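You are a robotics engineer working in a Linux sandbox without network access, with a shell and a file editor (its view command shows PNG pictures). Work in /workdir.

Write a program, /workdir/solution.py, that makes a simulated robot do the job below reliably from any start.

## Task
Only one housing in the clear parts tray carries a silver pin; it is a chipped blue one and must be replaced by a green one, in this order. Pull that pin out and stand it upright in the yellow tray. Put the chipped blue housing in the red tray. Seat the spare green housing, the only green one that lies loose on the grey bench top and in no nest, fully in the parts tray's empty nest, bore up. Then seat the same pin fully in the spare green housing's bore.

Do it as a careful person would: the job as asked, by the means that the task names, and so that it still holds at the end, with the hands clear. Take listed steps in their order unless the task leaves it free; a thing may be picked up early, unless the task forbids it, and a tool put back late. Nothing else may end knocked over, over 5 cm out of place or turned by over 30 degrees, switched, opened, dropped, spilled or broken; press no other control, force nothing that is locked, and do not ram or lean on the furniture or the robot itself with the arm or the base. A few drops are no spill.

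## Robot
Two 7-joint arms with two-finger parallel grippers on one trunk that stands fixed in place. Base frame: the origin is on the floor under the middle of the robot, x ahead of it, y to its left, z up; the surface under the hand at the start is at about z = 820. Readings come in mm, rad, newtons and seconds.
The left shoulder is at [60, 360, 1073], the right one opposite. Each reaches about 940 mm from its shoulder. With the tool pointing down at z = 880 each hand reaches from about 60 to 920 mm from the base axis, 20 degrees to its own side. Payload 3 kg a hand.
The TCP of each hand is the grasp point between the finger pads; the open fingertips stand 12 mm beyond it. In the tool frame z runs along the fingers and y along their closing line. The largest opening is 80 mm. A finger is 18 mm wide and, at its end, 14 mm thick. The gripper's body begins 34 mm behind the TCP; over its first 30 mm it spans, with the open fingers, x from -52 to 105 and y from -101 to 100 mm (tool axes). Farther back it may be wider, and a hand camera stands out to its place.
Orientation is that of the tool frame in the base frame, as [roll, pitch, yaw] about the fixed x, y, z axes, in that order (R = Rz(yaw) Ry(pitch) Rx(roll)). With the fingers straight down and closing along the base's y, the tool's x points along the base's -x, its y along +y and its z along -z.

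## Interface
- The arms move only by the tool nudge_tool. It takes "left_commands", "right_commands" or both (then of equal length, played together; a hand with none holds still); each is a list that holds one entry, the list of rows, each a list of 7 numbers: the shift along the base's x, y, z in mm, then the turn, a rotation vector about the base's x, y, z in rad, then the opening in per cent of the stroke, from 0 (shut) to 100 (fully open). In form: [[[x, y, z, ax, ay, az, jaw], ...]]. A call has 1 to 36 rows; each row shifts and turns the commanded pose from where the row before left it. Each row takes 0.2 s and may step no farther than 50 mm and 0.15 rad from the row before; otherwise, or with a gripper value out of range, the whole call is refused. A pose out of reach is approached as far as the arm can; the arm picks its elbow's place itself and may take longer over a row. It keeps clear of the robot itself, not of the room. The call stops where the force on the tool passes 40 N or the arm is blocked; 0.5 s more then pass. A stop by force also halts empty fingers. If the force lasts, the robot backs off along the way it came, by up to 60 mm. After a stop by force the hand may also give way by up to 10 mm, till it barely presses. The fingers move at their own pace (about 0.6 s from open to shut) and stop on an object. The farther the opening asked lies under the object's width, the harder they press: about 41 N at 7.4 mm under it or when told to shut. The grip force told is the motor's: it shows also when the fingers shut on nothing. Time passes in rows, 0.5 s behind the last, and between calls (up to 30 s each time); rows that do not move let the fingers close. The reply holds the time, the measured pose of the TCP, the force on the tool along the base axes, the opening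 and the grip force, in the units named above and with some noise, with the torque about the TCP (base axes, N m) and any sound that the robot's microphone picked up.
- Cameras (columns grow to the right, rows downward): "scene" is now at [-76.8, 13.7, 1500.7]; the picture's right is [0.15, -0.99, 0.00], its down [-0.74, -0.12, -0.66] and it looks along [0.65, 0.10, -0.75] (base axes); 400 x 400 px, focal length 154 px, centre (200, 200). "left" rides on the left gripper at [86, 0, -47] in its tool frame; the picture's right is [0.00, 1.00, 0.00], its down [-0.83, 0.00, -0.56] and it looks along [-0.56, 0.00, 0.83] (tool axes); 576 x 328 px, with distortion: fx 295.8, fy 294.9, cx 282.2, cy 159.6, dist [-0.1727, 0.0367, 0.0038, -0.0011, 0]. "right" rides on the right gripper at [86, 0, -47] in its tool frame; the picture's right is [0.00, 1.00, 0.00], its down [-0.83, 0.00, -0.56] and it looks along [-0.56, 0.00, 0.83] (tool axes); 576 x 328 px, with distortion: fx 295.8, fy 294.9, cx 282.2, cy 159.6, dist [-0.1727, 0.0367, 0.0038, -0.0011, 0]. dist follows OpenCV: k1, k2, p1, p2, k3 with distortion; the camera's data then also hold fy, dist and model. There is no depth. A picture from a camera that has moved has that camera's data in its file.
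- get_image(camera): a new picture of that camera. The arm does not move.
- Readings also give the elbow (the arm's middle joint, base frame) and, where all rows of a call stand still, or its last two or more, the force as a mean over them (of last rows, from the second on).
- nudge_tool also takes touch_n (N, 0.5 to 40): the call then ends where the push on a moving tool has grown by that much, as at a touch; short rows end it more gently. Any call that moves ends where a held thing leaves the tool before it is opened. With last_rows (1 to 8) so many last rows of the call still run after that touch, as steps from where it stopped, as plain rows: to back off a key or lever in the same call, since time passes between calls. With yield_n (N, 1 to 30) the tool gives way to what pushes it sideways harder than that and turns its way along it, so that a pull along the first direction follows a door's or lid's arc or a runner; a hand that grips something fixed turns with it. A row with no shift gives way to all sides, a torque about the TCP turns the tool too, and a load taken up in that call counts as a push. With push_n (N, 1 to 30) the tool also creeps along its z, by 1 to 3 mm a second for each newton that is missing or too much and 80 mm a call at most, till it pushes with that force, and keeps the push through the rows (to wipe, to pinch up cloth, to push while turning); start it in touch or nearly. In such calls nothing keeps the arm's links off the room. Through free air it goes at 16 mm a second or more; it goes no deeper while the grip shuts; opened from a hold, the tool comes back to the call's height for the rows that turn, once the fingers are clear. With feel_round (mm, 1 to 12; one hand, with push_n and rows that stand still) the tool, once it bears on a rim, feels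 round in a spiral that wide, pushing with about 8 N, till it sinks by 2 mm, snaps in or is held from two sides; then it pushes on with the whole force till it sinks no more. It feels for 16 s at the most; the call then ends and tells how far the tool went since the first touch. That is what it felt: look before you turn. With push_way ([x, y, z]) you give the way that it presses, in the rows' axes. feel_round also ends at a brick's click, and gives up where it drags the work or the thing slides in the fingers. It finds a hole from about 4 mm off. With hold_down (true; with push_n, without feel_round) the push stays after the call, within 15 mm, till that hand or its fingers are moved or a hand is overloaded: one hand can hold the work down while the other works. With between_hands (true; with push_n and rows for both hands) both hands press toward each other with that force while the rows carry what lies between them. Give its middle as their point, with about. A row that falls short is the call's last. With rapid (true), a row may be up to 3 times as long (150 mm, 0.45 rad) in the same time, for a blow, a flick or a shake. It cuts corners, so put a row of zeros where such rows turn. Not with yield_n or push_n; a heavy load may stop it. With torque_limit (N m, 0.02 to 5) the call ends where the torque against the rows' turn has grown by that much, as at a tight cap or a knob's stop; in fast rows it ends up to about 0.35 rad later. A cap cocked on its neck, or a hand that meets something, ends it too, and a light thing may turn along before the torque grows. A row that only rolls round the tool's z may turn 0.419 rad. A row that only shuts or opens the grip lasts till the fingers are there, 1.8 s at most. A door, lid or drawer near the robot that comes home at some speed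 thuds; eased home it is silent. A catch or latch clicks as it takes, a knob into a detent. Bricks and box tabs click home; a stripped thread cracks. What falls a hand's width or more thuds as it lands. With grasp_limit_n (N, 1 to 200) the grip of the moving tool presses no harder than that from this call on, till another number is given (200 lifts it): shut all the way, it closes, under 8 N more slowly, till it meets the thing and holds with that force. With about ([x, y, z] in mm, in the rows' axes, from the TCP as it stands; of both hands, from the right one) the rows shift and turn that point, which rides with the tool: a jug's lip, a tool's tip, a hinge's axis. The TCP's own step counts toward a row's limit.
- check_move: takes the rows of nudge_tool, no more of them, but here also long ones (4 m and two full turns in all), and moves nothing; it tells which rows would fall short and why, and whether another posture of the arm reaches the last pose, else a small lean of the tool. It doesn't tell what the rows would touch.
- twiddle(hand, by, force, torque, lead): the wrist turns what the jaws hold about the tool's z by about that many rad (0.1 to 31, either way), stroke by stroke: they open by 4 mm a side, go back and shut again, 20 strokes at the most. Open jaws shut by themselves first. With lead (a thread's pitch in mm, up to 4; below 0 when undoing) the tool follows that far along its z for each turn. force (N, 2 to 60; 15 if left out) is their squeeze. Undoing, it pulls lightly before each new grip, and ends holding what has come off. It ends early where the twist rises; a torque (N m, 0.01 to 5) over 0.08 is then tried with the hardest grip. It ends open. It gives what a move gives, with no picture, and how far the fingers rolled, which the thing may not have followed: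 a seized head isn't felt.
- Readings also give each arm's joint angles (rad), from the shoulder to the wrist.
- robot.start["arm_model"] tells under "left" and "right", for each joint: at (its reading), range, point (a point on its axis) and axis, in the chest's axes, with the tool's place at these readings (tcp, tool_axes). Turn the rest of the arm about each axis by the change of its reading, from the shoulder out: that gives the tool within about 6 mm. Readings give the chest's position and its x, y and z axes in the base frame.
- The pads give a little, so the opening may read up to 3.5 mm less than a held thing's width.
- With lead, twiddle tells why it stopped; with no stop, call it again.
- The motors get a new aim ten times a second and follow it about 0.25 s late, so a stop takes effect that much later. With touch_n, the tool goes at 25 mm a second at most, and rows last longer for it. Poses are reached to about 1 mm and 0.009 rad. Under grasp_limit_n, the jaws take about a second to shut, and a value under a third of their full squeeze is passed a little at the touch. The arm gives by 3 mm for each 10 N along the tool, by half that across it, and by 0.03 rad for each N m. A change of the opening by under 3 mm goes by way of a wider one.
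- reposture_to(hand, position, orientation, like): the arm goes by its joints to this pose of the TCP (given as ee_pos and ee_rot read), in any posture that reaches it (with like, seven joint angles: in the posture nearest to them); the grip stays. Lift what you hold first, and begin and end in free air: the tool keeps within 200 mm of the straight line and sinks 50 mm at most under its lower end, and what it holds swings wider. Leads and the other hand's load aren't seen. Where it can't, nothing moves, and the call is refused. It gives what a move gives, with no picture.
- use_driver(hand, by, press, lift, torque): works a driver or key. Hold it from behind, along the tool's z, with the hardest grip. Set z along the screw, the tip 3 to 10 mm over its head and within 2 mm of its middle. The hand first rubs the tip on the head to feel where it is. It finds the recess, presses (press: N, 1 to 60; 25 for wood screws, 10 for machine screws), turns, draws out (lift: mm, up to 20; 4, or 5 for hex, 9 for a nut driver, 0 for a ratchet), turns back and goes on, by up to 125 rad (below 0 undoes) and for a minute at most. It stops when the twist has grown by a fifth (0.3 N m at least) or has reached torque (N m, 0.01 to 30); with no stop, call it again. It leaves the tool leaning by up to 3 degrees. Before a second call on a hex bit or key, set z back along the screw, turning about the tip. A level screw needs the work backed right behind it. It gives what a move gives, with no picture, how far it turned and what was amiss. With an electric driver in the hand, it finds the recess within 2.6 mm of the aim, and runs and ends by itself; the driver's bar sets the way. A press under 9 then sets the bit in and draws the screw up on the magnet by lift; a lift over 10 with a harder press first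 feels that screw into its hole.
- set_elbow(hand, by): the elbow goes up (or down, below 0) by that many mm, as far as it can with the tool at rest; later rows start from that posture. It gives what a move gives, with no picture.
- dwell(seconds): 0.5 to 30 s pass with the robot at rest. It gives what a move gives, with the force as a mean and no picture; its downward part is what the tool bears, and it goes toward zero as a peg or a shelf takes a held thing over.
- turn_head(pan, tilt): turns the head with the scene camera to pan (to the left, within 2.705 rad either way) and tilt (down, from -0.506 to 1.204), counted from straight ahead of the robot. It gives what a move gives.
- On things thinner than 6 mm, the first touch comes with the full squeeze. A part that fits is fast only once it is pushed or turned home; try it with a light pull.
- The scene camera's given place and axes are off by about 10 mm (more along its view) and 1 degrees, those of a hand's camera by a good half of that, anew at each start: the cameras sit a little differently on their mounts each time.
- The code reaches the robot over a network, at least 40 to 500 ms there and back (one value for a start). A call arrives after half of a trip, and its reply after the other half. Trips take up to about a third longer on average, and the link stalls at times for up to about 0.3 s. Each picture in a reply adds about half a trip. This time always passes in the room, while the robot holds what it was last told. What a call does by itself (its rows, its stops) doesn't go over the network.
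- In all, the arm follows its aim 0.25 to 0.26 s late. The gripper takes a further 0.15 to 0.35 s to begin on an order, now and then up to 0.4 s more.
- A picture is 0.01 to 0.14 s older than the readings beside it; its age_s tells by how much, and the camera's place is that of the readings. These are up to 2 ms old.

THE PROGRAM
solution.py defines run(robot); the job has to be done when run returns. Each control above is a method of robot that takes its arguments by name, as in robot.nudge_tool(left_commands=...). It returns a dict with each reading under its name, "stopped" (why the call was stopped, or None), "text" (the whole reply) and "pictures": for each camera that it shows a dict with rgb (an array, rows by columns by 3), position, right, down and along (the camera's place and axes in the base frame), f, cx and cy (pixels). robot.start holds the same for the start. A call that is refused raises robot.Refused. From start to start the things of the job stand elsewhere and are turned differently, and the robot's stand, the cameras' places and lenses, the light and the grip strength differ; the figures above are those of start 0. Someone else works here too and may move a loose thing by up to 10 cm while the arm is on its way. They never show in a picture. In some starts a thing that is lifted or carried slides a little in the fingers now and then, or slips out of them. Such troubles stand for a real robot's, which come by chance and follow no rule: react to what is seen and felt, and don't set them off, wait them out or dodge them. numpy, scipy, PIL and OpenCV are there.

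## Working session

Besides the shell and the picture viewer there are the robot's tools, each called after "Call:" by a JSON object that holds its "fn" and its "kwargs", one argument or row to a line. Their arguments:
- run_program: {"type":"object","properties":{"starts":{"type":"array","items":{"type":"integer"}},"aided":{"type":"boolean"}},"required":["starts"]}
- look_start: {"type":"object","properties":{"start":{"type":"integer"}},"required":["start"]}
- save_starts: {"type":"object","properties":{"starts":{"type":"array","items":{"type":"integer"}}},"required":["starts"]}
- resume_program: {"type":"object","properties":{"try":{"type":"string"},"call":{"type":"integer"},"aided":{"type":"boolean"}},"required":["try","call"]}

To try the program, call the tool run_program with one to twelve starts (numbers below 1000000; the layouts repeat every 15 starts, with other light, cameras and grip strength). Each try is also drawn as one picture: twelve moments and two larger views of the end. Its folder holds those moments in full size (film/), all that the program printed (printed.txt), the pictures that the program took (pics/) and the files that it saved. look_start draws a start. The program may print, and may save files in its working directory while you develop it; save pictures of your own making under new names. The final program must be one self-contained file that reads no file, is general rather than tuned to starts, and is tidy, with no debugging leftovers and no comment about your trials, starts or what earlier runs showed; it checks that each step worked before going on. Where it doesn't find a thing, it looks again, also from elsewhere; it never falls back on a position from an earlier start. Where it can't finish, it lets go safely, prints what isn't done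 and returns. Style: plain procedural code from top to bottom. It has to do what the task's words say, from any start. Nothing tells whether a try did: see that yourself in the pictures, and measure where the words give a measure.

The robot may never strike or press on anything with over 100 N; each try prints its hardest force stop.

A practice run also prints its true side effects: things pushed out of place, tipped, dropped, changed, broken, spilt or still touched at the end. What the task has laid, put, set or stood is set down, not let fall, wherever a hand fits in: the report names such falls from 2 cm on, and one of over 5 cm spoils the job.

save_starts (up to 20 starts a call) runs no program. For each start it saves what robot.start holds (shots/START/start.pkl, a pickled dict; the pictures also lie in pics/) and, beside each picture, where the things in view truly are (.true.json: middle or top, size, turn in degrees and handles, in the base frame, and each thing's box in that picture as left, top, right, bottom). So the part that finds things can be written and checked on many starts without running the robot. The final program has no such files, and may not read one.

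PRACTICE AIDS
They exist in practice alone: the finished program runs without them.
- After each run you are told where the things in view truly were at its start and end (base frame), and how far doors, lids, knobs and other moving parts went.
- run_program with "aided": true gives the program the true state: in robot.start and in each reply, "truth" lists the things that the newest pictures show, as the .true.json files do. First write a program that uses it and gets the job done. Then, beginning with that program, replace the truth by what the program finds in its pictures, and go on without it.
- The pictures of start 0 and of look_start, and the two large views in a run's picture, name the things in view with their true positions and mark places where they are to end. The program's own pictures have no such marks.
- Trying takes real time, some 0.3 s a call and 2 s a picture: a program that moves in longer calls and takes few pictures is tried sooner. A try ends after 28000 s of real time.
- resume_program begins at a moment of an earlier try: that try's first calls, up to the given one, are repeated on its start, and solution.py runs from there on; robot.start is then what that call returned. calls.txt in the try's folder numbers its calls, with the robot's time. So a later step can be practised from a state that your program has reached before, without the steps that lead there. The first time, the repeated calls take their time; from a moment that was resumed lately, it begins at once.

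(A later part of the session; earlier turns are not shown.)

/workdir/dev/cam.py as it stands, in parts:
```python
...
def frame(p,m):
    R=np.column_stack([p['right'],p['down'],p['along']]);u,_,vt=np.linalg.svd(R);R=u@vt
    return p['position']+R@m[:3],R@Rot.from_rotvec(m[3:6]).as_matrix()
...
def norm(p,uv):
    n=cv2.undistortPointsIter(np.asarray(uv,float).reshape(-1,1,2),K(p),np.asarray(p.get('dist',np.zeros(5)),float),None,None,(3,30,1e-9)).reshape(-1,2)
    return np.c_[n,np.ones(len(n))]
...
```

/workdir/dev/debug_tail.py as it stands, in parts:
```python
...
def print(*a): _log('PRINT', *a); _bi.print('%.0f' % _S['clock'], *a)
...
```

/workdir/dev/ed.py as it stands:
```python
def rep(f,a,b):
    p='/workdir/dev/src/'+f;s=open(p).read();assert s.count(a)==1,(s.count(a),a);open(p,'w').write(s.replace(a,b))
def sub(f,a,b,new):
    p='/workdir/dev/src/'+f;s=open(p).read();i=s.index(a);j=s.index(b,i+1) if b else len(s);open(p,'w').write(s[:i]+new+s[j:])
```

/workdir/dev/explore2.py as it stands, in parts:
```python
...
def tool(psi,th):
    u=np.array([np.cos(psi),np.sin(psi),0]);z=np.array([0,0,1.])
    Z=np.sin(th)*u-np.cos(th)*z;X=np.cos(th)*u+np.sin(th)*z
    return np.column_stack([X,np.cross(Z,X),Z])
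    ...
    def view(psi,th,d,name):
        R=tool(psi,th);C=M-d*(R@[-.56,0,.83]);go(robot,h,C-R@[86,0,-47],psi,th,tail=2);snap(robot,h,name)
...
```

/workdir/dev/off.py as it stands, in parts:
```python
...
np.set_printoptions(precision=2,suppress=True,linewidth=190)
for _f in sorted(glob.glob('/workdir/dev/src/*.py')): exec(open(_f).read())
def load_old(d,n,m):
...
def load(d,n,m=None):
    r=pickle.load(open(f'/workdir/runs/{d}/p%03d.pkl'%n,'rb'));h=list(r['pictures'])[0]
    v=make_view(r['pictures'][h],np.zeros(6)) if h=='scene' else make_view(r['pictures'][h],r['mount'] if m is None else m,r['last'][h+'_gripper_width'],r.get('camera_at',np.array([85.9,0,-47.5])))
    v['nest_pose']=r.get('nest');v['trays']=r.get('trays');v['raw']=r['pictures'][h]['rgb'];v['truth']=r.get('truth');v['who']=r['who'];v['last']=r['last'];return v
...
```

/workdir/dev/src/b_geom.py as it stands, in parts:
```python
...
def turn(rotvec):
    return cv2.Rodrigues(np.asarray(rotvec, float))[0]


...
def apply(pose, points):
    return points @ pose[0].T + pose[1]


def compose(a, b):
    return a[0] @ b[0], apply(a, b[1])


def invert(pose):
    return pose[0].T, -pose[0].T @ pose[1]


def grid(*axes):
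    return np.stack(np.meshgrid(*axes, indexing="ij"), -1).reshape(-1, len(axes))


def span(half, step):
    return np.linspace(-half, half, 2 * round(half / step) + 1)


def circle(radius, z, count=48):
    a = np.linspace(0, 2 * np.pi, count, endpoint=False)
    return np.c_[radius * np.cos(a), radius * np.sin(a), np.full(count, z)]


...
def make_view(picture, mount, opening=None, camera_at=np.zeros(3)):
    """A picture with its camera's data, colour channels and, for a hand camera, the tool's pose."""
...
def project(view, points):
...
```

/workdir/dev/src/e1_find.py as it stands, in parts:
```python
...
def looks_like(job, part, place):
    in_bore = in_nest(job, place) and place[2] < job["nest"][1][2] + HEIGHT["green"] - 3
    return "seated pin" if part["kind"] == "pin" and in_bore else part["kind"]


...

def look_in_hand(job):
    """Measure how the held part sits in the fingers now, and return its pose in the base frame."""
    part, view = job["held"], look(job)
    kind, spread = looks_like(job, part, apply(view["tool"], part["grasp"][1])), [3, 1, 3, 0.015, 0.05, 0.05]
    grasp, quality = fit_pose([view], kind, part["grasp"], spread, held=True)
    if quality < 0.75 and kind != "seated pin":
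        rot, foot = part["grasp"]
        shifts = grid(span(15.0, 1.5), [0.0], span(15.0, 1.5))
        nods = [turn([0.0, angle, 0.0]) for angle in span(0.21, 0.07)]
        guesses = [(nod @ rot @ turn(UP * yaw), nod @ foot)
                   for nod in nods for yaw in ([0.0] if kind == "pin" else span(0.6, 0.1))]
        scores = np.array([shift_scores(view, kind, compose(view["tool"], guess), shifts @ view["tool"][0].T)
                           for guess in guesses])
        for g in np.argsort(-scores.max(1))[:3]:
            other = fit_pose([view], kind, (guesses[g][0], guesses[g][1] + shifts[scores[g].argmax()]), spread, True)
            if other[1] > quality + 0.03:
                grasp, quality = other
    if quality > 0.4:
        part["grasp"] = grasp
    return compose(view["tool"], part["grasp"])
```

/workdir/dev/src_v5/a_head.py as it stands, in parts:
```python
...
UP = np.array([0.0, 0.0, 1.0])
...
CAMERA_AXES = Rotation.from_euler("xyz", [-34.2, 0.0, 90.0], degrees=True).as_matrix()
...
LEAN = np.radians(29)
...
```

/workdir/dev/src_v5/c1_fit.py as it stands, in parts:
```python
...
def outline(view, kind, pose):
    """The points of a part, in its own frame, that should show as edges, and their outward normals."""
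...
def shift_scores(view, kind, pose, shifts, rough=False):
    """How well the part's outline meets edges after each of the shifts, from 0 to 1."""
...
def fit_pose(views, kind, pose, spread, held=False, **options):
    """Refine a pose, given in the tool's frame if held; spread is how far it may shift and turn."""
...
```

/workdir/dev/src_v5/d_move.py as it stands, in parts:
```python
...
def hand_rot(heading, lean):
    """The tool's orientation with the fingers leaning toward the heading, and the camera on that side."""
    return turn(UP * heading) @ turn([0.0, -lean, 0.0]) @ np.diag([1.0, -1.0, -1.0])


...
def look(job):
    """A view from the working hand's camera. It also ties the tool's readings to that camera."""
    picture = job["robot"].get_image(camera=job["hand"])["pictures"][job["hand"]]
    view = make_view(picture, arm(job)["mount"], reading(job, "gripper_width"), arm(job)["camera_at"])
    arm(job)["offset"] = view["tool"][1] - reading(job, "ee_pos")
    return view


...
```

View /tmp/a.png

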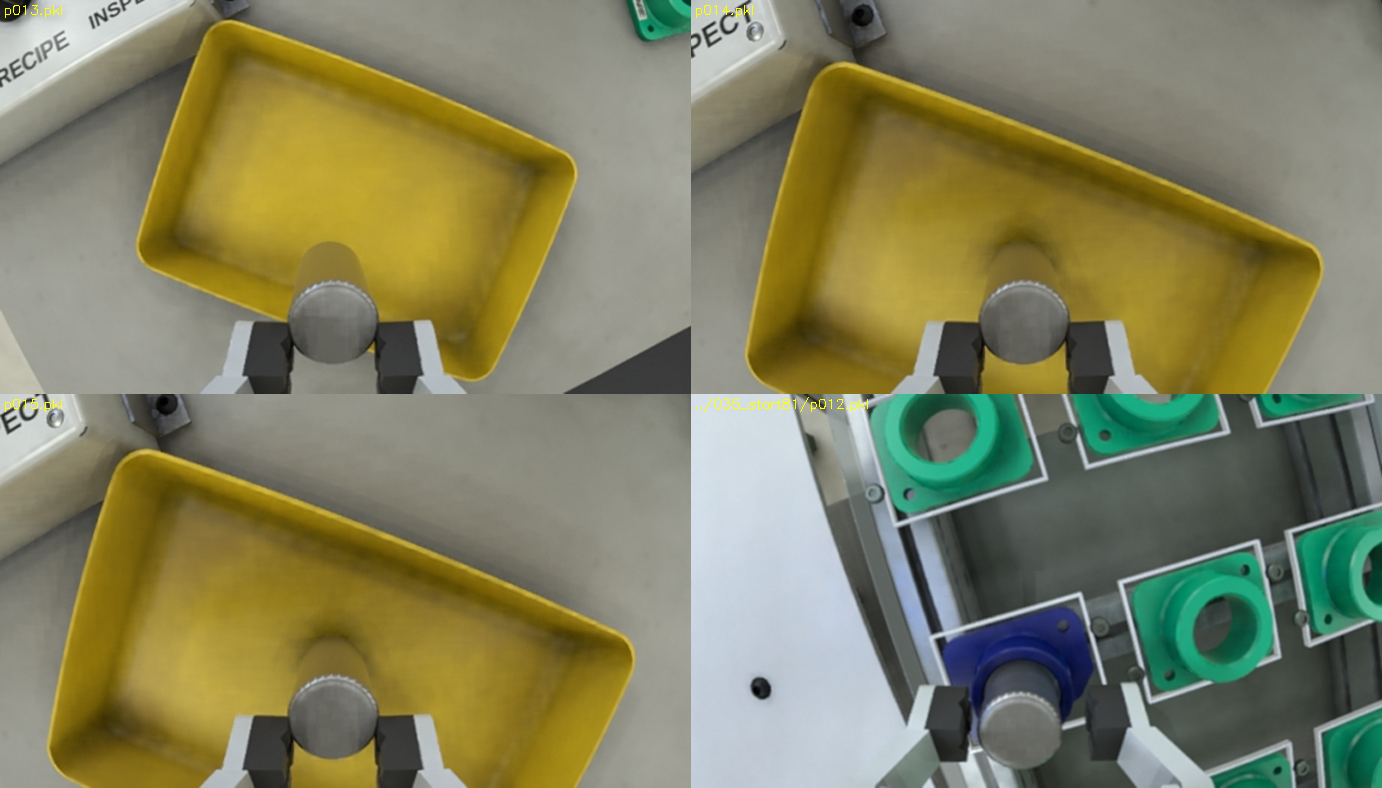

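```bash
cd /workdir/dev; cat base.py; cat ed.py; cp -r src src_v6a; cat > t_inhand.py <<'EOF'
import glob,re,sys,pickle,numpy as np
from multiprocessing import Pool
src=sys.argv[1]
S={}
exec(''.join(open(f).read() for f in sorted(glob.glob(src+'/*.py'))),S)
def cases():
    out=[]
    for d in sorted(glob.glob('/workdir/runs/0[23]*')):
        if not glob.glob(d+'/p001.pkl'): continue
        r=pickle.load(open(d+'/p001.pkl','rb'))
        if not r.get('truth'): continue
        n=0
        for l in open(d+'/log.txt'):
            m=re.search(r'PIC (\d+) (\S+)',l)
            if m and m.group(2).endswith('look_in_hand') and 'set_on_bench' not in m.group(2): out.append(d+'/p%03d.pkl'%int(m.group(1)))
    return out
def one(a):
    k,f=a
    r=pickle.load(open(f,'rb'));h=list(r['pictures'])[0];w=r['last'][h+'_gripper_width']
    nm,kind={0:('short','pin'),1:('chipp','blue'),2:('spare','green')}[0 if w<30 else 1 if w<37.5 else 2]
    t=[t for t in r['truth'] if t['name'].startswith(nm)]
    if not t or t[0]['tilt']>3: return None
    t=t[0];view=S['make_view'](r['pictures'][h],r['mount'],w,r['camera_at'])
    foot=np.array(t['centre'],float)-[0,0,S['HEIGHT'][kind]/2]
    if kind=='pin' and S['apart'](foot,r['nest'][1])<8 and foot[2]<r['nest'][1][2]+24: return None
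    S['look']=lambda job:view
    res=[]
    rng=np.random.default_rng(k)
    best=None
    for yaw in (t['yaw'],t['yaw']+90):
        g=S['compose'](S['invert'](view['tool']),(S['turn'](S['UP']*np.radians(yaw)),foot))
        g,q=S['fit_pose']([view],kind,g,[3,1,3,.015,.05,.05],held=True)
        if best is None or q>best[1]: best=g,q
    g0=best[0];ref=S['apply'](view['tool'],g0[1])
    if np.linalg.norm(ref-foot)>4: return None
    for amount in (0,5,10,15,20):
        way=rng.uniform(-0.8,0.3)
        g=(g0[0],g0[1]-amount*np.array([np.sin(way),0,np.cos(way)]))
        job={'held':{'kind':kind,'grasp':g},'nest':(r['nest'][0],r['nest'][1]+500)}
        p=S['look_in_hand'](job)
        res.append(np.linalg.norm(p[1]-ref))
    return kind,f,best[1],res
if __name__=='__main__':
    c=cases();c=c[::max(1,len(c)//150)]+['/workdir/runs/035_start80/p014.pkl','/workdir/runs/035_start80/p015.pkl']
    with Pool(4) as p: R=[x for x in p.map(one,list(enumerate(c)),4) if x]
    for kind in ('pin','blue','green'):
        E=np.array([x[3] for x in R if x[0]==kind]);print(kind,len(E),'bad(>3mm) by slide 0,5,10,15,20:',(E>3).sum(0),'median q %.2f'%np.median([x[2] for x in R if x[0]==kind]))
    for x in R[-2:]: print(x[1],np.round(x[3],1),round(x[2],2))
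    pickle.dump(R,open('/tmp/inhand.pkl','wb'))
EOF
export OMP_NUM_THREADS=1 OPENBLAS_NUM_THREADS=1; time python3 t_inhand.py src_v6a
```

```text
import numpy as np, cv2, pickle
from scipy.spatial.transform import Rotation as Rot
np.set_printoptions(precision=2,suppress=True,linewidth=170)
S={'n':0,'cmd':{},'jaw':{'left':100,'right':100}}
rad=np.radians
def tool(psi,th):
    u=np.array([np.cos(psi),np.sin(psi),0]);z=np.array([0,0,1.])
    Z=np.sin(th)*u-np.cos(th)*z;X=np.cos(th)*u+np.sin(th)*z
    return np.column_stack([X,np.cross(Z,X),Z])
def pose(h):
    r=S['r'];return np.array(r[h+'_ee_pos']),Rot.from_euler('xyz',r[h+'_ee_rot']).as_matrix()
def init(robot):
    S['r']=robot.start;S['t']=robot.start.get('truth')
    for h in('left','right'):
        S['cmd'][h]=(pose(h)[0],np.pi if h=='left' else -np.pi,0.)
def send(robot,h,rows,tag='',**kw):
    rows=[[float(x) for x in r] for r in rows]
    r=robot.nudge_tool(**{h+'_commands':[rows]},**kw);S['r']=r
    p,psi,th=S['cmd'][h];p1,R1=pose(h)
    print('%.1f'%r['clock'],tag,h[0],np.round(p,1),'err',np.round(p1-p,1),np.round(1000*Rot.from_matrix(R1@tool(psi,th).T).as_rotvec()),r['stopped'],'q',np.array(r[h+'_joint angles']),'F',r[h+'_contact_force'],'w',r[h+'_gripper_width'],r[h+'_grasp_force'],[l for l in r['text'].split('\n') if not l.startswith(('left','right','chest','head','clock'))])
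    return r
def go(robot,h,p,psi=None,th=None,jaw=None,step=40,tail=0,**kw):
    p0,a0,t0=S['cmd'][h];p=np.array(p,float)
    psi=a0 if psi is None else psi;th=t0 if th is None else th
    if jaw is not None:S['jaw'][h]=jaw
    n=int(max(1,np.ceil(np.linalg.norm(p-p0)/step),np.ceil(np.hypot(psi-a0,th-t0)/.14)))
    Rs=[tool(a0+(psi-a0)*k/n,t0+(th-t0)*k/n) for k in range(n+1)]
    rows=[[*((p-p0)/n),*Rot.from_matrix(Rs[k+1]@Rs[k].T).as_rotvec(),S['jaw'][h]] for k in range(n)]+[[0]*6+[S['jaw'][h]]]*tail
    S['cmd'][h]=(p,psi,th)
    r=send(robot,h,rows,'go',**kw)
    if r['stopped']: S['cmd'][h]=(pose(h)[0],psi,th)
    return r
def grip(robot,h,jaw,**kw):
    S['jaw'][h]=jaw
    return send(robot,h,[[0]*6+[jaw]]*3,'grip',**kw)
def snap(robot,cam,name):
    r=robot.get_image(camera=cam);r=dict(r,last={k:v for k,v in S['r'].items() if k not in ('pictures','truth','arm_model')})
    S['t']=r.get('truth');S['n']+=1
    pickle.dump(dict(r),open('p%02d_%s.pkl'%(S['n'],name),'wb'))
    if S['t']:
        p,R=pose(cam if cam!='scene' else 'left')
        print('   snap',S['n'],name,'tcp',p,[(t['name'][:5],t['centre'],t['yaw'],t['tilt']) for t in S['t'] if t['name'][:5] in('short','chipp','spare')])
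    return r
def true(n):
    t=[t for t in S['t'] if t['name'].startswith(n)][0];return np.array(t.get('centre',t.get('top'))),rad(t['yaw'])
def rep(f,a,b):
    p='/workdir/dev/src/'+f;s=open(p).read();assert s.count(a)==1,(s.count(a),a);open(p,'w').write(s.replace(a,b))
def sub(f,a,b,new):
    p='/workdir/dev/src/'+f;s=open(p).read();i=s.index(a);j=s.index(b,i+1) if b else len(s);open(p,'w').write(s[:i]+new+s[j:])
pin 72 bad(>3mm) by slide 0,5,10,15,20: [ 3  7 14 42 64] median q 0.82
blue 33 bad(>3mm) by slide 0,5,10,15,20: [0 0 0 0 1] median q 0.84
green 62 bad(>3mm) by slide 0,5,10,15,20: [ 0  0  0  0 10] median q 0.89
/workdir/runs/035_start80/p014.pkl [ 1.8  1.7  1.8 32.3 46.6] 0.55
/workdir/runs/035_start80/p015.pkl [18.8 19.2  0.  33.9  0.1] 0.69
real	3m53.717s
user	7m41.139s
sys	0m0.629s
```

```bash
cd /workdir/dev; python3 - <<'EOF'
import pickle,numpy as np
R=pickle.load(open('/tmp/inhand.pkl','rb'))
for x in R:
    if x[0]=='pin' and max(x[3][:3])>3: print(x[1][14:],round(x[2],2),np.round(x[3],1))
EOF
```

```text
021_start54/p042.pkl 0.76 [ 0.3  0.6 23.2  2.7 39.6]
022_start55/p028.pkl 0.84 [ 0.1  3.6  1.2  0.1 37.2]
022_start57/p036.pkl 0.78 [ 0.1  0.4 24.3 26.5 31.1]
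022_start59/p063.pkl 0.75 [ 5.4  5.3  5.5  5.5 38.5]
022_start60/p026.pkl 0.75 [ 0.1  0.1 27.6  2.  20. ]
023_start62/p015.pkl 0.86 [0.1 7.2 4.4 0.2 0.3]
023_start64/p015.pkl 0.76 [ 0.1  6.   0.2 39.  34.9]
024_start67/p014.pkl 0.75 [ 0.1  0.1 23.2 31.3 29.8]
024_start68/p015.pkl 0.77 [ 0.2  0.3 36.9 15.  43.1]
024_start71/p014.pkl 0.67 [ 2.9 17.7  0.2 41.6 42.2]
024_start71/p016.pkl 0.69 [ 3.4  0.3  0.7 32.5 30.6]
024_start71/p115.pkl 0.92 [ 0.2  3.4  0.4  0.2 14.1]
025_start74/p015.pkl 0.79 [ 0.   0.  24.9 29.9 20. ]
025_start75/p075.pkl 0.83 [ 0.   0.2  6.9  8.1 32.8]
032_start135/p043.pkl 0.95 [ 0.   0.  13.9 10.1 32.6]
035_start80/p029.pkl 0.85 [ 0.   0.2 10.  15.  20. ]
035_start80/p032.pkl 0.87 [ 0.   0.  10.   0.2 20. ]
035_start80/p038.pkl 0.96 [ 0.2  0.1 10.  15.  20. ]
035_start82/p042.pkl 0.76 [ 0.1  0.1 20.4  2.2 37.6]
035_start80/p015.pkl 0.69 [18.8 19.2  0.  33.9  0.1]
```

```bash
cd /workdir/dev; PYTHONPATH=. python3 - <<'EOF'
from ed import *
sub('e1_find.py','def look_in_hand(job):',None,'''def look_in_hand(job):
    """Measure how the held part sits in the fingers now, and return its pose in the base frame."""
    part, view = job["held"], look(job)
    (rot, foot), tool = part["grasp"], view["tool"]
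    kind = looks_like(job, part, apply(tool, foot))

    def fitted(guess):
        """The quality and the grasp. A part slides down in the fingers, so a fit far above it is suspect."""
        grasp, quality = fit_pose([view], kind, guess, [3, 1, 3, 0.015, 0.05, 0.05], held=True)
        return quality - 0.03 * max(tool[0][2] @ (grasp[1] - foot) - 4, 0), grasp

    quality, grasp = fitted(part["grasp"])
    if quality < 0.75 and kind != "seated pin":
        shifts = grid(span(15.0, 1.5), [0.0], span(15.0, 1.5)) - 7 * tool[0][2] * (1, 0, 1)
        nods = [turn([0.0, angle, 0.0]) for angle in span(0.21, 0.07)]
        guesses = [(nod @ rot @ turn(UP * yaw), nod @ foot)
                   for nod in nods for yaw in ([0.0] if kind == "pin" else span(0.6, 0.1))]
        scores = np.array([shift_scores(view, kind, compose(tool, guess), shifts @ tool[0].T) for guess in guesses])
        for g in np.argsort(-scores.max(1))[:3]:
            other = fitted((guesses[g][0], guesses[g][1] + shifts[scores[g].argmax()]))
            if other[0] > quality + 0.03:
                quality, grasp = other
    if quality > 0.4:
        part["grasp"] = grasp
    return compose(tool, part["grasp"])
''')
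EOF
export OMP_NUM_THREADS=1 OPENBLAS_NUM_THREADS=1; nproc; time python3 t_inhand.py src; python3 - <<'EOF'
import pickle,numpy as np
R=pickle.load(open('/tmp/inhand.pkl','rb'))
for x in R:
    if max(x[3][:4])>3: print(x[0],x[1][14:],round(x[2],2),np.round(x[3],1))
EOF
```

```text
1
pin 72 bad(>3mm) by slide 0,5,10,15,20: [ 2  6 11 39 57] median q 0.82
blue 33 bad(>3mm) by slide 0,5,10,15,20: [0 0 0 0 0] median q 0.84
green 62 bad(>3mm) by slide 0,5,10,15,20: [0 0 0 0 0] median q 0.89
/workdir/runs/035_start80/p014.pkl [ 1.8  1.8  1.8 19.  20. ] 0.55
/workdir/runs/035_start80/p015.pkl [ 0.1 28.  18.9 18.8 18.8] 0.69
pin 021_start54/p042.pkl 0.76 [ 0.1  0.6 22.1 25.  24.3]
pin 022_start55/p028.pkl 0.84 [0.1 3.6 0.2 0.  0.2]
pin 022_start56/p032.pkl 0.81 [ 0.7  0.8  1.3 19.8 20. ]
pin 022_start57/p036.pkl 0.78 [ 0.1  0.4  0.1 19.3 20. ]
pin 022_start58/p032.pkl 0.71 [ 0.3  0.3  0.3 20.2 20. ]
pin 022_start59/p024.pkl 0.72 [ 0.4  0.1  0.1 21.6 20. ]
pin 022_start59/p063.pkl 0.75 [5.4 5.4 5.6 5.2 5.5]
pin 022_start59/p065.pkl 0.84 [0.3 0.8 0.5 7.4 8.6]
pin 022_start60/p026.pkl 0.75 [ 0.1  0.1 23.7  0.2 25.8]
pin 022_start60/p028.pkl 0.61 [ 1.4  1.3  0.6 15.  20. ]
pin 023_start62/p015.pkl 0.86 [0.1 0.5 4.4 0.5 0. ]
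pin 023_start63/p014.pkl 0.6 [ 0.2  0.3  0.3 20.  21. ]
pin 023_start64/p015.pkl 0.76 [ 0.1  6.   0.1 20.4 20. ]
pin 023_start64/p058.pkl 0.95 [ 0.1  0.8  0.3 20.2  0.1]
pin 023_start65/p014.pkl 0.8 [ 0.3  0.8  0.3 22.  21.6]
pin 023_start65/p016.pkl 0.7 [ 1.4  1.6  1.5 19.5  1.1]
pin 023_start66/p014.pkl 0.72 [ 0.   0.1  0.1 20.  20. ]
pin 024_start67/p014.pkl 0.75 [ 0.1  0.2  0.1 15.  24.1]
pin 024_start68/p015.pkl 0.77 [ 1.   0.8 22.7 15.  20. ]
pin 024_start69/p014.pkl 0.8 [ 0.1  0.8  0.  20.6 24.9]
pin 024_start71/p014.pkl 0.67 [ 2.9  2.8  0.2 17.9  0.5]
pin 024_start71/p016.pkl 0.69 [ 3.4  0.3  0.7 15.  20. ]
pin 024_start71/p113.pkl 0.85 [0.1 0.1 0.1 5.2 0.1]
pin 024_start71/p115.pkl 0.92 [0.2 3.4 0.3 0.2 0.2]
pin 024_start72/p015.pkl 0.8 [ 1.   1.1  6.3  1.1 26.6]
pin 025_start74/p015.pkl 0.79 [ 0.   0.1 22.6 15.  24.8]
pin 025_start75/p014.pkl 0.72 [ 0.6  0.3  0.6 20.3 20. ]
pin 025_start75/p016.pkl 0.62 [ 0.5  0.6  0.5 15.  20. ]
pin 025_start75/p075.pkl 0.83 [ 0.   0.1  8.   7.5 20. ]
pin 025_start78/p014.pkl 0.91 [ 0.2  0.4  0.2 22.  20. ]
pin 025_start78/p067.pkl 0.82 [ 0.1  0.2  0.  20.6 27.1]
pin 025_start78/p069.pkl 0.96 [ 0.1  0.1  1.1 15.2 14.7]
pin 032_start135/p041.pkl 0.94 [ 0.2  0.3  0.4 21.5 21.7]
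pin 032_start135/p043.pkl 0.95 [0.  0.  0.5 4.7 5.1]
pin 035_start80/p014.pkl 0.55 [ 1.8 20.4  5.3 15.  20. ]
pin 035_start80/p023.pkl 0.84 [ 0.1  0.4  0.3 15.   5. ]
pin 035_start80/p029.pkl 0.85 [ 0.   0.   0.2 15.  20. ]
pin 035_start80/p038.pkl 0.96 [ 0.2  0.1  0.1 15.  20. ]
pin 035_start80/p040.pkl 0.94 [ 0.   0.1  0.1 15.   0.2]
pin 035_start82/p042.pkl 0.76 [ 0.1  0.1 19.5  0.1 23.3]
pin 035_start82/p044.pkl 0.71 [ 0.7  0.6  0.5 24.3 22.5]
pin 035_start84/p024.pkl 0.68 [ 0.5  0.5  0.4 19.3 26.4]
pin 035_start90/p028.pkl 0.73 [ 0.1  0.3  0.3 25.3 20. ]
pin 035_start80/p014.pkl 0.55 [ 1.8  1.8  1.8 19.  20. ]
pin 035_start80/p015.pkl 0.69 [ 0.1 28.  18.9 18.8 18.8]
real	4m1.269s
user	7m54.253s
sys	0m0.411s
```

```bash
cd /workdir/dev; PYTHONPATH=. python3 - <<'EOF'
from ed import *
rep('e1_find.py','''        scores = np.array([shift_scores(view, kind, compose(tool, guess), shifts @ tool[0].T) for guess in guesses])
''','''        # A pin is sought by its upper end alone, lest one rim be taken for the other.
        sought = "seated pin" if kind == "pin" else kind
        scores = np.array([shift_scores(view, sought, compose(tool, guess), shifts @ tool[0].T) for guess in guesses])
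''')
EOF
sed -i "s/    t=\[t for t in r\['truth'\] if t\['name'\].startswith(nm)\]/    if len(sys.argv)>2 and kind!='pin': return None\n&/; s/Pool(4)/Pool(2)/" t_inhand.py; sed -i "s/E=np.array(\[x\[3\] for x in R if x\[0\]==kind\]);/E=np.array([x[3] for x in R if x[0]==kind]).reshape(-1,5);/" t_inhand.py
export OMP_NUM_THREADS=1 OPENBLAS_NUM_THREADS=1; time python3 t_inhand.py src pin 2>&1 | grep -v -i warn; python3 - <<'EOF'
import pickle,numpy as np
R=pickle.load(open('/tmp/inhand.pkl','rb'))
for x in R:
    if max(x[3][:4])>3: print(x[0],x[1][14:],round(x[2],2),np.round(x[3],1))
EOF
```

```text
  return _methods._mean(a, axis=axis, dtype=dtype,
  ret = ret.dtype.type(ret / rcount)
pin 72 bad(>3mm) by slide 0,5,10,15,20: [ 2 17 25 39 52] median q 0.82
blue 0 bad(>3mm) by slide 0,5,10,15,20: [0 0 0 0 0] median q nan
green 0 bad(>3mm) by slide 0,5,10,15,20: [0 0 0 0 0] median q nan
/workdir/runs/035_start80/p014.pkl [ 1.8 10.5 18.7 12.9  1.8] 0.55
/workdir/runs/035_start80/p015.pkl [ 0.1 18.4 18.9 18.8 18.8] 0.69
pin 021_start54/p042.pkl 0.76 [ 0.   0.6 27.6 25.  20. ]
pin 022_start55/p028.pkl 0.84 [0.1 3.6 0.1 0.2 0.2]
pin 022_start58/p032.pkl 0.71 [ 0.1  0.3  0.3 15.  20. ]
pin 022_start59/p024.pkl 0.72 [ 0.4  0.4  0.1 16.6 20. ]
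pin 022_start59/p063.pkl 0.75 [ 5.4  5.2  5.5  7.1 20. ]
pin 022_start59/p065.pkl 0.84 [ 0.3  0.8  0.5  7.9 20. ]
pin 022_start60/p026.pkl 0.75 [ 0.1  0.1 10.   2.  20. ]
pin 022_start60/p028.pkl 0.61 [ 0.3  3.6  1.1 15.  20. ]
pin 023_start62/p015.pkl 0.86 [0.1 1.9 4.4 0.5 0. ]
pin 023_start63/p014.pkl 0.6 [ 0.3  0.3  0.3 12.6 20. ]
pin 023_start64/p015.pkl 0.76 [0.1 6.  0.1 5.9 6.5]
pin 023_start64/p058.pkl 0.95 [0.1 0.8 0.3 6.8 0.2]
pin 023_start65/p014.pkl 0.8 [ 0.3  0.8  0.1 15.  20. ]
pin 023_start65/p016.pkl 0.7 [ 1.4  0.9  0.4 15.   1.1]
pin 023_start66/p014.pkl 0.72 [ 0.  0.  0. 15. 20.]
pin 023_start66/p071.pkl 0.84 [ 0.1  0.   0.1 15.  13.4]
pin 024_start67/p014.pkl 0.75 [ 0.1  0.1 22.3 15.  27. ]
pin 024_start68/p015.pkl 0.77 [ 0.2  6.2 36.3 16.  20. ]
pin 024_start68/p183.pkl 0.91 [ 0.1  0.1  0.8 15.  20. ]
pin 024_start69/p014.pkl 0.8 [ 0.1  0.8  0.  10.5  0.1]
pin 024_start71/p016.pkl 0.69 [3.5 3.4 3.4 2.9 8.3]
pin 024_start71/p113.pkl 0.85 [0.1 2.8 4.7 4.9 0.1]
pin 024_start71/p115.pkl 0.92 [0.2 3.4 0.3 0.2 0.2]
pin 025_start70/p015.pkl 0.84 [0.  0.1 8.9 0.  2.3]
pin 025_start73/p015.pkl 0.81 [ 0.1  0.3  4.9  0.1 29.2]
pin 025_start73/p064.pkl 0.93 [ 0.1  0.7  0.8 15.  12.6]
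pin 025_start74/p015.pkl 0.79 [ 0.   4.6 10.  15.  20. ]
pin 025_start75/p014.pkl 0.72 [ 0.6  0.3  0.3  8.4 20. ]
pin 025_start75/p016.pkl 0.62 [ 0.5  1.1  0.4 15.  20. ]
pin 025_start75/p073.pkl 0.93 [ 0.1  0.3  0.2 15.  20. ]
pin 025_start75/p075.pkl 0.83 [ 0.   0.2  0.3 15.  20. ]
pin 025_start78/p014.pkl 0.91 [ 0.2  0.4  0.1 14.   0. ]
pin 025_start78/p069.pkl 0.96 [0.1 8.5 1.1 8.9 7.1]
pin 032_start135/p041.pkl 0.94 [ 0.2  0.1 25.  15.  20. ]
pin 032_start135/p043.pkl 0.95 [ 0.   6.8 22.2 26.2 20. ]
pin 035_start80/p014.pkl 0.55 [ 1.8  1.8 17.6  1.8  9.7]
pin 035_start80/p023.pkl 0.84 [ 0.1  0.4 10.  15.  20. ]
pin 035_start80/p025.pkl 0.86 [ 0.   2.4 10.   2.4 20. ]
pin 035_start80/p029.pkl 0.85 [ 0.   3.6 10.  15.  20. ]
pin 035_start80/p032.pkl 0.87 [ 0.   0.1 10.  15.  20. ]
pin 035_start80/p034.pkl 0.89 [ 0.2  3.4 10.   3.5 20. ]
pin 035_start80/p038.pkl 0.96 [ 0.2  0.1 10.  15.  20. ]
pin 035_start80/p040.pkl 0.94 [ 0.  5. 10. 15. 20.]
pin 035_start80/p045.pkl 0.84 [ 0.4  5.  10.  15.  20. ]
pin 035_start82/p042.pkl 0.76 [ 0.2  4.5 15.6  2.2 20. ]
pin 035_start82/p044.pkl 0.71 [ 0.7  0.8  1.  17.2 27.6]
pin 035_start90/p028.pkl 0.73 [ 0.1  0.1  0.1 15.  20. ]
pin 035_start80/p014.pkl 0.55 [ 1.8 10.5 18.7 12.9  1.8]
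pin 035_start80/p015.pkl 0.69 [ 0.1 18.4 18.9 18.8 18.8]
real	0m53.318s
user	1m42.585s
sys	0m0.385s
```

```bash
cd /workdir/dev; PYTHONPATH=. python3 - <<'EOF'
from ed import *
rep('e1_find.py','''        # A pin is sought by its upper end alone, lest one rim be taken for the other.
        sought = "seated pin" if kind == "pin" else kind
        scores = np.array([shift_scores(view, sought, compose(tool, guess), shifts @ tool[0].T) for guess in guesses])
''','''        scores = np.array([shift_scores(view, kind, compose(tool, guess), shifts @ tool[0].T) for guess in guesses])
''')
rep('e1_find.py','''        shifts = grid(span(15.0, 1.5), [0.0], span(15.0, 1.5)) - 7 * tool[0][2] * (1, 0, 1)
''','''        shifts = grid([0.0], span(18.0, 0.4 if kind == "pin" else 1.2), 8 + span(15.0, 2.5)) @ CAMERA_AXES.T
''')
EOF
export OMP_NUM_THREADS=1 OPENBLAS_NUM_THREADS=1; time python3 t_inhand.py src pin 2>&1 | grep -v -i "warn\|ret"; python3 - <<'EOF'
import pickle,numpy as np
R=pickle.load(open('/tmp/inhand.pkl','rb'))
for x in R:
    if max(x[3][:4])>3: print(x[0],x[1][14:],round(x[2],2),np.round(x[3],1))
EOF
```

```text
pin 72 bad(>3mm) by slide 0,5,10,15,20: [ 3  5 10 36 60] median q 0.82
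blue 0 bad(>3mm) by slide 0,5,10,15,20: [0 0 0 0 0] median q nan
green 0 bad(>3mm) by slide 0,5,10,15,20: [0 0 0 0 0] median q nan
/workdir/runs/035_start80/p014.pkl [ 1.8  1.8  1.8 18.4 20. ] 0.55
/workdir/runs/035_start80/p015.pkl [18.8  0.   0.1 17.5 18.8] 0.69
pin 021_start54/p042.pkl 0.76 [ 0.5  0.6 22.3  2.7 24.1]
pin 022_start55/p028.pkl 0.84 [0.1 3.6 0.  0.  0.1]
pin 022_start57/p036.pkl 0.78 [ 0.1  0.4  0.2 23.  20. ]
pin 022_start58/p032.pkl 0.71 [ 0.1  0.3  0.3 15.  20. ]
pin 022_start59/p024.pkl 0.72 [ 0.4  0.1  0.3 15.  20. ]
pin 022_start59/p063.pkl 0.75 [5.4 5.4 5.4 5.2 5.1]
pin 022_start60/p026.pkl 0.75 [ 0.1  1.6 10.   2.  24. ]
pin 022_start60/p028.pkl 0.61 [ 1.1  0.6  1.1 15.  20. ]
pin 023_start62/p015.pkl 0.86 [0.1 0.2 4.4 0.1 0.1]
pin 023_start63/p014.pkl 0.6 [ 0.2  0.3  0.3 15.  20. ]
pin 023_start64/p015.pkl 0.76 [ 0.1  6.   0.1 15.  20. ]
pin 023_start64/p058.pkl 0.95 [ 0.1  0.8  0.3 15.   0.1]
pin 023_start65/p014.pkl 0.8 [ 0.3  0.8  0.4 22.5 23.1]
pin 023_start65/p016.pkl 0.7 [ 1.4  0.2  1.4 21.3  1.1]
pin 023_start66/p014.pkl 0.72 [ 0.   0.   0.2 15.  20. ]
pin 024_start67/p014.pkl 0.75 [ 0.1  0.3 22.1 15.  20. ]
pin 024_start68/p015.pkl 0.77 [ 0.7  0.8 10.  15.  20.2]
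pin 024_start69/p014.pkl 0.8 [ 0.1  0.8  0.1 21.3 20. ]
pin 024_start71/p014.pkl 0.67 [ 2.9  2.9  0.2 17.9 18.3]
pin 024_start71/p016.pkl 0.69 [ 3.4  3.4  0.7 17.6 20. ]
pin 024_start71/p115.pkl 0.92 [0.2 3.4 0.2 0.2 0.3]
pin 025_start73/p064.pkl 0.93 [ 0.1  0.7  0.2 15.3 20. ]
pin 025_start74/p015.pkl 0.79 [ 0.   0.6 22.1 15.  21.2]
pin 025_start75/p014.pkl 0.72 [ 0.6  0.7  0.3 15.  20. ]
pin 025_start75/p016.pkl 0.62 [ 0.5  1.1  0.6 15.  20. ]
pin 025_start75/p075.pkl 0.83 [ 0.   0.2  4.5  7.6 24.5]
pin 025_start78/p014.pkl 0.91 [ 0.2  0.4  0.1 15.  20. ]
pin 025_start78/p067.pkl 0.82 [ 0.1  0.1  0.1 15.  20. ]
pin 025_start78/p069.pkl 0.96 [ 0.1  0.1  1.1 15.3 14.6]
pin 032_start135/p041.pkl 0.94 [ 0.2  0.1  0.4 21.5 22.8]
pin 032_start135/p043.pkl 0.95 [ 0.   0.1  0.1 13.1  7.7]
pin 035_start80/p014.pkl 0.55 [ 1.8  1.8 20.3 15.2 20. ]
pin 035_start80/p023.pkl 0.84 [ 0.1  0.4  0.5 15.  20. ]
pin 035_start80/p029.pkl 0.85 [ 0.   0.1  0.3 15.  20. ]
pin 035_start80/p038.pkl 0.96 [ 0.2  0.1  0.  15.  20. ]
pin 035_start80/p040.pkl 0.94 [ 0.   0.1  0.  15.  20. ]
pin 035_start82/p042.pkl 0.76 [ 0.1  0.  18.1  2.2 30.1]
pin 035_start82/p044.pkl 0.71 [ 0.7  0.8  0.8 23.3 20. ]
pin 035_start84/p024.pkl 0.68 [ 0.5  0.5  0.4 23.5 20. ]
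pin 035_start90/p028.pkl 0.73 [ 0.1  0.2  0.3 15.  20. ]
pin 035_start80/p014.pkl 0.55 [ 1.8  1.8  1.8 18.4 20. ]
pin 035_start80/p015.pkl 0.69 [18.8  0.   0.1 17.5 18.8]
real	0m54.385s
user	1m45.777s
sys	0m0.263s
```

```bash
cd /workdir/dev; cat > t_ih2.py <<'EOF'
import glob,pickle,numpy as np,cv2
S={}
exec(''.join(open(f).read() for f in sorted(glob.glob('src/*.py'))),S)
globals().update(S)
np.set_printoptions(precision=1,suppress=True)
ims=[]
for n in (13,14,15):
    r=pickle.load(open('/workdir/runs/035_start80/p%03d.pkl'%n,'rb'));h='left';w=r['last'][h+'_gripper_width']
    view=make_view(r['pictures'][h],r['mount'],w,r['camera_at']);tool=view['tool']
    t=[t for t in r['truth'] if t['name'].startswith('short')][0]
    true=apply(invert(tool),np.array(t['centre'])-[0,0,24.])
    rot=hand_rot(0,LEAN).T;foot=rot@(-UP*40)
    print('true',true,'prior',foot)
    shifts = grid([0.0], span(18.0, 0.4), 8 + span(15.0, 2.5)) @ CAMERA_AXES.T
    for a in span(.21,.07):
        nod=turn([0,a,0]);g=(nod@rot,nod@foot)
        s=shift_scores(view,'pin',compose(tool,g),shifts@tool[0].T)
        f,q=fit_pose([view],'pin',(g[0],g[1]+shifts[s.argmax()]),[3,1,3,.015,.05,.05],held=True)
        print('  %.2f'%a,'%.2f'%s.max(),g[1]+shifts[s.argmax()],'->',f[1],'%.2f'%q,len(outline(view,'pin',compose(tool,g))[0]))
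    im=cv2.resize(r['pictures'][h]['rgb'][...,::-1],None,fx=3,fy=3,interpolation=cv2.INTER_CUBIC)
    for pose,c in (((rot,true),(0,255,0)),((rot,foot),(0,0,255))):
        p,_=outline(view,'pin',compose(tool,pose))
        for x in project(view,apply(compose(tool,pose),p)): cv2.circle(im,tuple(int(v) for v in x*3+1),1,c,-1)
    ims.append(im[500:,600:1100])
cv2.imwrite('/tmp/a.png',np.hstack(ims))
EOF
python3 t_ih2.py
```

```text
true [-16.6   0.6  52.5] prior [-19.4   0.   35. ]
  -0.21 0.48 [-20.9  -0.   34.4] -> [-13.4   1.4  26.4] 0.65 42
  -0.14 0.50 [-22.8  -0.   36.4] -> [-15.4   0.7  28.9] 0.63 43
  -0.07 0.47 [-20.7  -0.   34.9] -> [-19.2   0.2  33. ] 0.52 43
  -0.00 0.47 [-22.1   0.   36.8] -> [-19.3   0.2  33.4] 0.53 44
  0.07 0.49 [-17.8   0.   33.3] -> [-15.1   0.6  30.1] 0.57 45
  0.14 0.48 [-26.8   0.   41.5] -> [-19.6   0.   34.2] 0.51 45
  0.21 0.48 [-35.5   0.   49.9] -> [-31.5   0.6  45.4] 0.47 45
true [-16.7   0.8  51.8] prior [-19.4   0.   35. ]
  -0.21 0.48 [-36.5   0.   51. ] -> [-33.4   1.1  48. ] 0.46 42
  -0.14 0.45 [-30.4   0.   43.4] -> [-18.4   0.8  31.4] 0.54 43
  -0.07 0.45 [-28.4   0.   41.8] -> [-16.2   0.6  29.8] 0.56 43
  -0.00 0.45 [-14.5  -0.   29.9] -> [-3.4  0.1 18.8] 0.63 44
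  0.07 0.48 [-15.7   0.   31.6] -> [-3.5  0.1 19.1] 0.74 45
  0.14 0.50 [-26.8   0.   41.5] -> [-20.3   0.6  34.7] 0.46 45
  0.21 0.51 [-35.2   0.   50.1] -> [-28.6   0.3  42.7] 0.49 45
true [-17.7   0.6  52. ] prior [-19.4   0.   35. ]
  -0.21 0.48 [-36.5   0.   51. ] -> [-35.4   1.1  51.4] 0.40 42
  -0.14 0.46 [-36.3   0.   48.4] -> [-37.   -0.8  48. ] 0.39 43
  -0.07 0.46 [-18.4  -0.   48.5] -> [-20.   -0.7  52.9] 0.65 43
  -0.00 0.47 [-25.  -0.  59.] -> [-19.   -0.7  53. ] 0.71 44
  0.07 0.50 [-15.7   0.   31.6] -> [ 1.8 -0.1 14.1] 0.72 45
  0.14 0.53 [-26.8   0.   41.5] -> [-21.6   0.5  35.9] 0.49 45
  0.21 0.52 [-35.2   0.   50.1] -> [-28.2  -0.   42.3] 0.44 45
```

View /tmp/a.png

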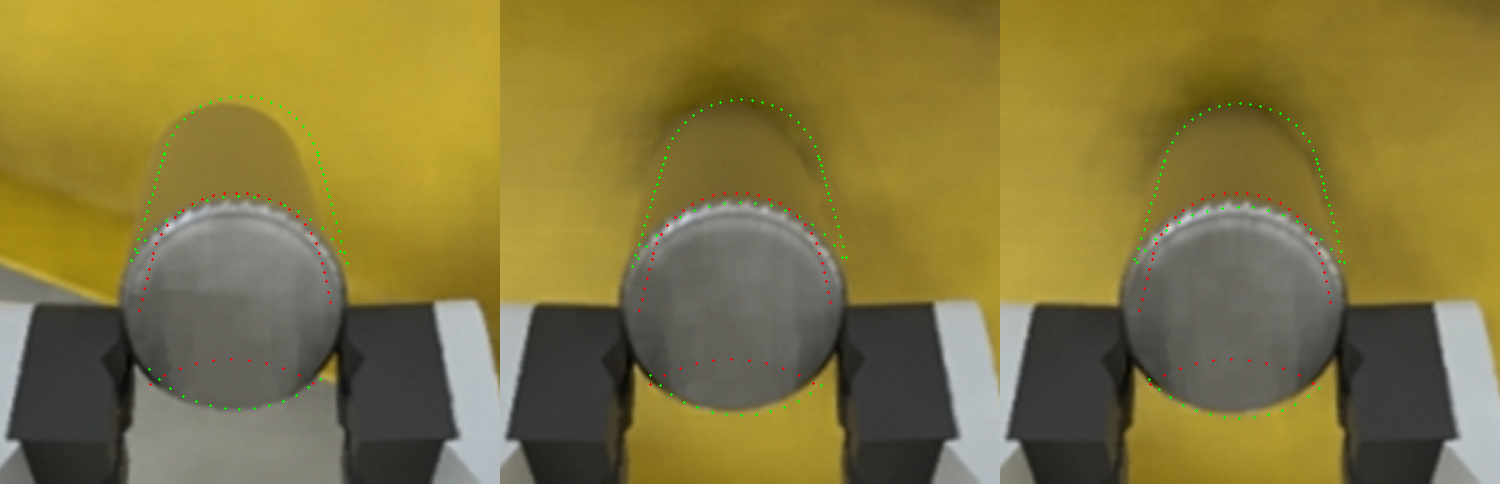

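```bash
cd /workdir/dev; PYTHONPATH=. python3 - <<'EOF'
from ed import *
sub('e1_find.py','        shifts = grid([0.0], span(18.0','            other = fitted(','''        yaws, sinks, step = ([0.0], [0, 8, 16], 0.4) if kind == "pin" else (span(0.6, 0.1), [0], 1.2)
        shifts = grid([0.0], span(18.0, step), 8 - sinks[-1] / 2 + span(15.0 - sinks[-1] / 2, 2.5)) @ CAMERA_AXES.T
        nods = [turn([0.0, angle, 0.0]) for angle in span(0.21, 0.07)]
        guesses = [(nod @ rot @ turn(UP * yaw), nod @ foot + UP * sink) for nod, yaw, sink in product(nods, yaws, sinks)]
        scores = np.array([shift_scores(view, kind, compose(tool, guess), shifts @ tool[0].T) for guess in guesses])
        for g in np.argsort(-scores.max(1))[:3 * len(sinks)]:
''')
EOF
export OMP_NUM_THREADS=1 OPENBLAS_NUM_THREADS=1; time python3 t_inhand.py src pin 2>&1 | grep -v -i "warn\|ret"; python3 - <<'EOF'
import pickle,numpy as np
R=pickle.load(open('/tmp/inhand.pkl','rb'))
for x in R:
    if max(x[3][:4])>3: print(x[0],x[1][14:],round(x[2],2),np.round(x[3],1))
EOF
```

```text
pin 72 bad(>3mm) by slide 0,5,10,15,20: [ 3  6  4  5 23] median q 0.82
blue 0 bad(>3mm) by slide 0,5,10,15,20: [0 0 0 0 0] median q nan
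green 0 bad(>3mm) by slide 0,5,10,15,20: [0 0 0 0 0] median q nan
/workdir/runs/035_start80/p014.pkl [1.8 1.8 1.8 1.8 1.8] 0.55
/workdir/runs/035_start80/p015.pkl [19.2 18.8 19.  18.8  0.1] 0.69
pin 022_start55/p028.pkl 0.84 [0.1 3.6 0.1 0.  0. ]
pin 022_start59/p063.pkl 0.75 [5.4 5.5 5.3 5.4 5.2]
pin 023_start62/p015.pkl 0.86 [0.1 0.1 4.4 0.1 0.1]
pin 023_start64/p015.pkl 0.76 [0.1 6.  0.1 0.1 0. ]
pin 024_start71/p016.pkl 0.69 [3.4 3.3 3.4 3.4 3.4]
pin 024_start71/p115.pkl 0.92 [0.2 3.4 0.4 0.2 0.3]
pin 025_start74/p015.pkl 0.79 [ 0.   0.2  0.2 24.2 21.6]
pin 025_start75/p075.pkl 0.83 [0.  0.2 0.2 8.  7.7]
pin 035_start80/p015.pkl 0.69 [19.2 18.8 19.  18.8  0.1]
real	2m18.984s
user	4m31.672s
sys	0m0.327s
```

```bash
cd /workdir/dev; cat > t_ih3.py <<'EOF'
import glob,pickle,numpy as np,cv2
S={}
exec(''.join(open(f).read() for f in sorted(glob.glob('src/*.py'))),S)
globals().update(S)
np.set_printoptions(precision=1,suppress=True)
_f=S['fit_pose']
def fp(*a,**k):
    r=_f(*a,**k);print('    ',a[2][1],'->',r[0][1],'lean %.2f q %.2f'%(np.arctan2(r[0][0][0,2],-r[0][0][2,2]),r[1]));return r
S['fit_pose']=fp
for f,h in (('035_start80/p015','left'),('022_start59/p063',None)):
    r=pickle.load(open('/workdir/runs/%s.pkl'%f,'rb'));h=list(r['pictures'])[0];w=r['last'][h+'_gripper_width']
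    view=make_view(r['pictures'][h],r['mount'],w,r['camera_at']);tool=view['tool']
    t=[t for t in r['truth'] if t['name'].startswith('short')][0]
    true=apply(invert(tool),np.array(t['centre'])-[0,0,24.]);print(f,'true',true,t['tilt'])
    S['look']=lambda job:view
    job={'held':{'kind':'pin','grasp':(tool[0].T,true)},'nest':(r['nest'][0],r['nest'][1]+500)}
    S['look_in_hand'](job);print(job['held']['grasp'][1])
EOF
python3 t_ih3.py
```

```text
035_start80/p015 true [-17.7   0.6  52. ] 2
     [-17.7   0.6  52. ] -> [-19.   -0.8  52.9] lean 0.52 q 0.70
     [-32.4   0.6  51.8] -> [-36.9   0.7  48.9] lean 0.83 q 0.60
     [-24.2   0.6  53.8] -> [-20.3  -0.7  52.9] lean 0.54 q 0.64
     [-31.1   0.6  50.8] -> [-33.8   2.9  50.4] lean 0.76 q 0.47
     [-30.8   0.6  50.6] -> [-34.2   3.1  50.2] lean 0.77 q 0.46
     [-19.    0.6  53.5] -> [-19.   -0.8  52.9] lean 0.52 q 0.71
     [-22.6   0.6  52.6] -> [-20.3  -0.6  52.9] lean 0.54 q 0.62
     [-23.    0.6  55.9] -> [-20.1  -0.6  52.9] lean 0.53 q 0.62
     [-13.3   0.6  53.1] -> [-14.7   0.4  52.9] lean 0.46 q 0.51
     [-25.9   0.6  55. ] -> [-23.2   0.4  52.8] lean 0.58 q 0.59
[-19.   -0.8  52.9]
022_start59/p063 true [-19.   -0.8  35.5] 0
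     [-19.   -0.8  35.5] -> [-19.1  -0.   34.6] lean 0.50 q 0.73
     [-14.4  -0.8  30.2] -> [-18.1  -0.   33.7] lean 0.49 q 0.83
     [-18.8  -0.8  35.2] -> [-18.3  -0.   34.1] lean 0.45 q 0.76
     [-12.8  -0.8  48.4] -> [-13.4   0.3  48.4] lean 0.67 q 0.40
     [-13.5  -0.8  46.8] -> [-5.8 -3.6 50.1] lean 0.55 q 0.29
     [-3.3 -0.8 35.6] -> [-3.6 -1.4 35.9] lean 0.30 q 0.39
     [-19.4  -0.8  34.8] -> [-22.1   0.3  37.7] lean 0.48 q 0.85
     [-18.5  -0.8  34.9] -> [-18.4   0.   34.2] lean 0.46 q 0.78
     [-9.5 -0.8 41.5] -> [-8.6  0.1 42.6] lean 0.69 q 0.40
     [-13.9  -0.8  49.6] -> [-13.3   0.1  48.2] lean 0.67 q 0.38
[-18.1  -0.   33.7]
```

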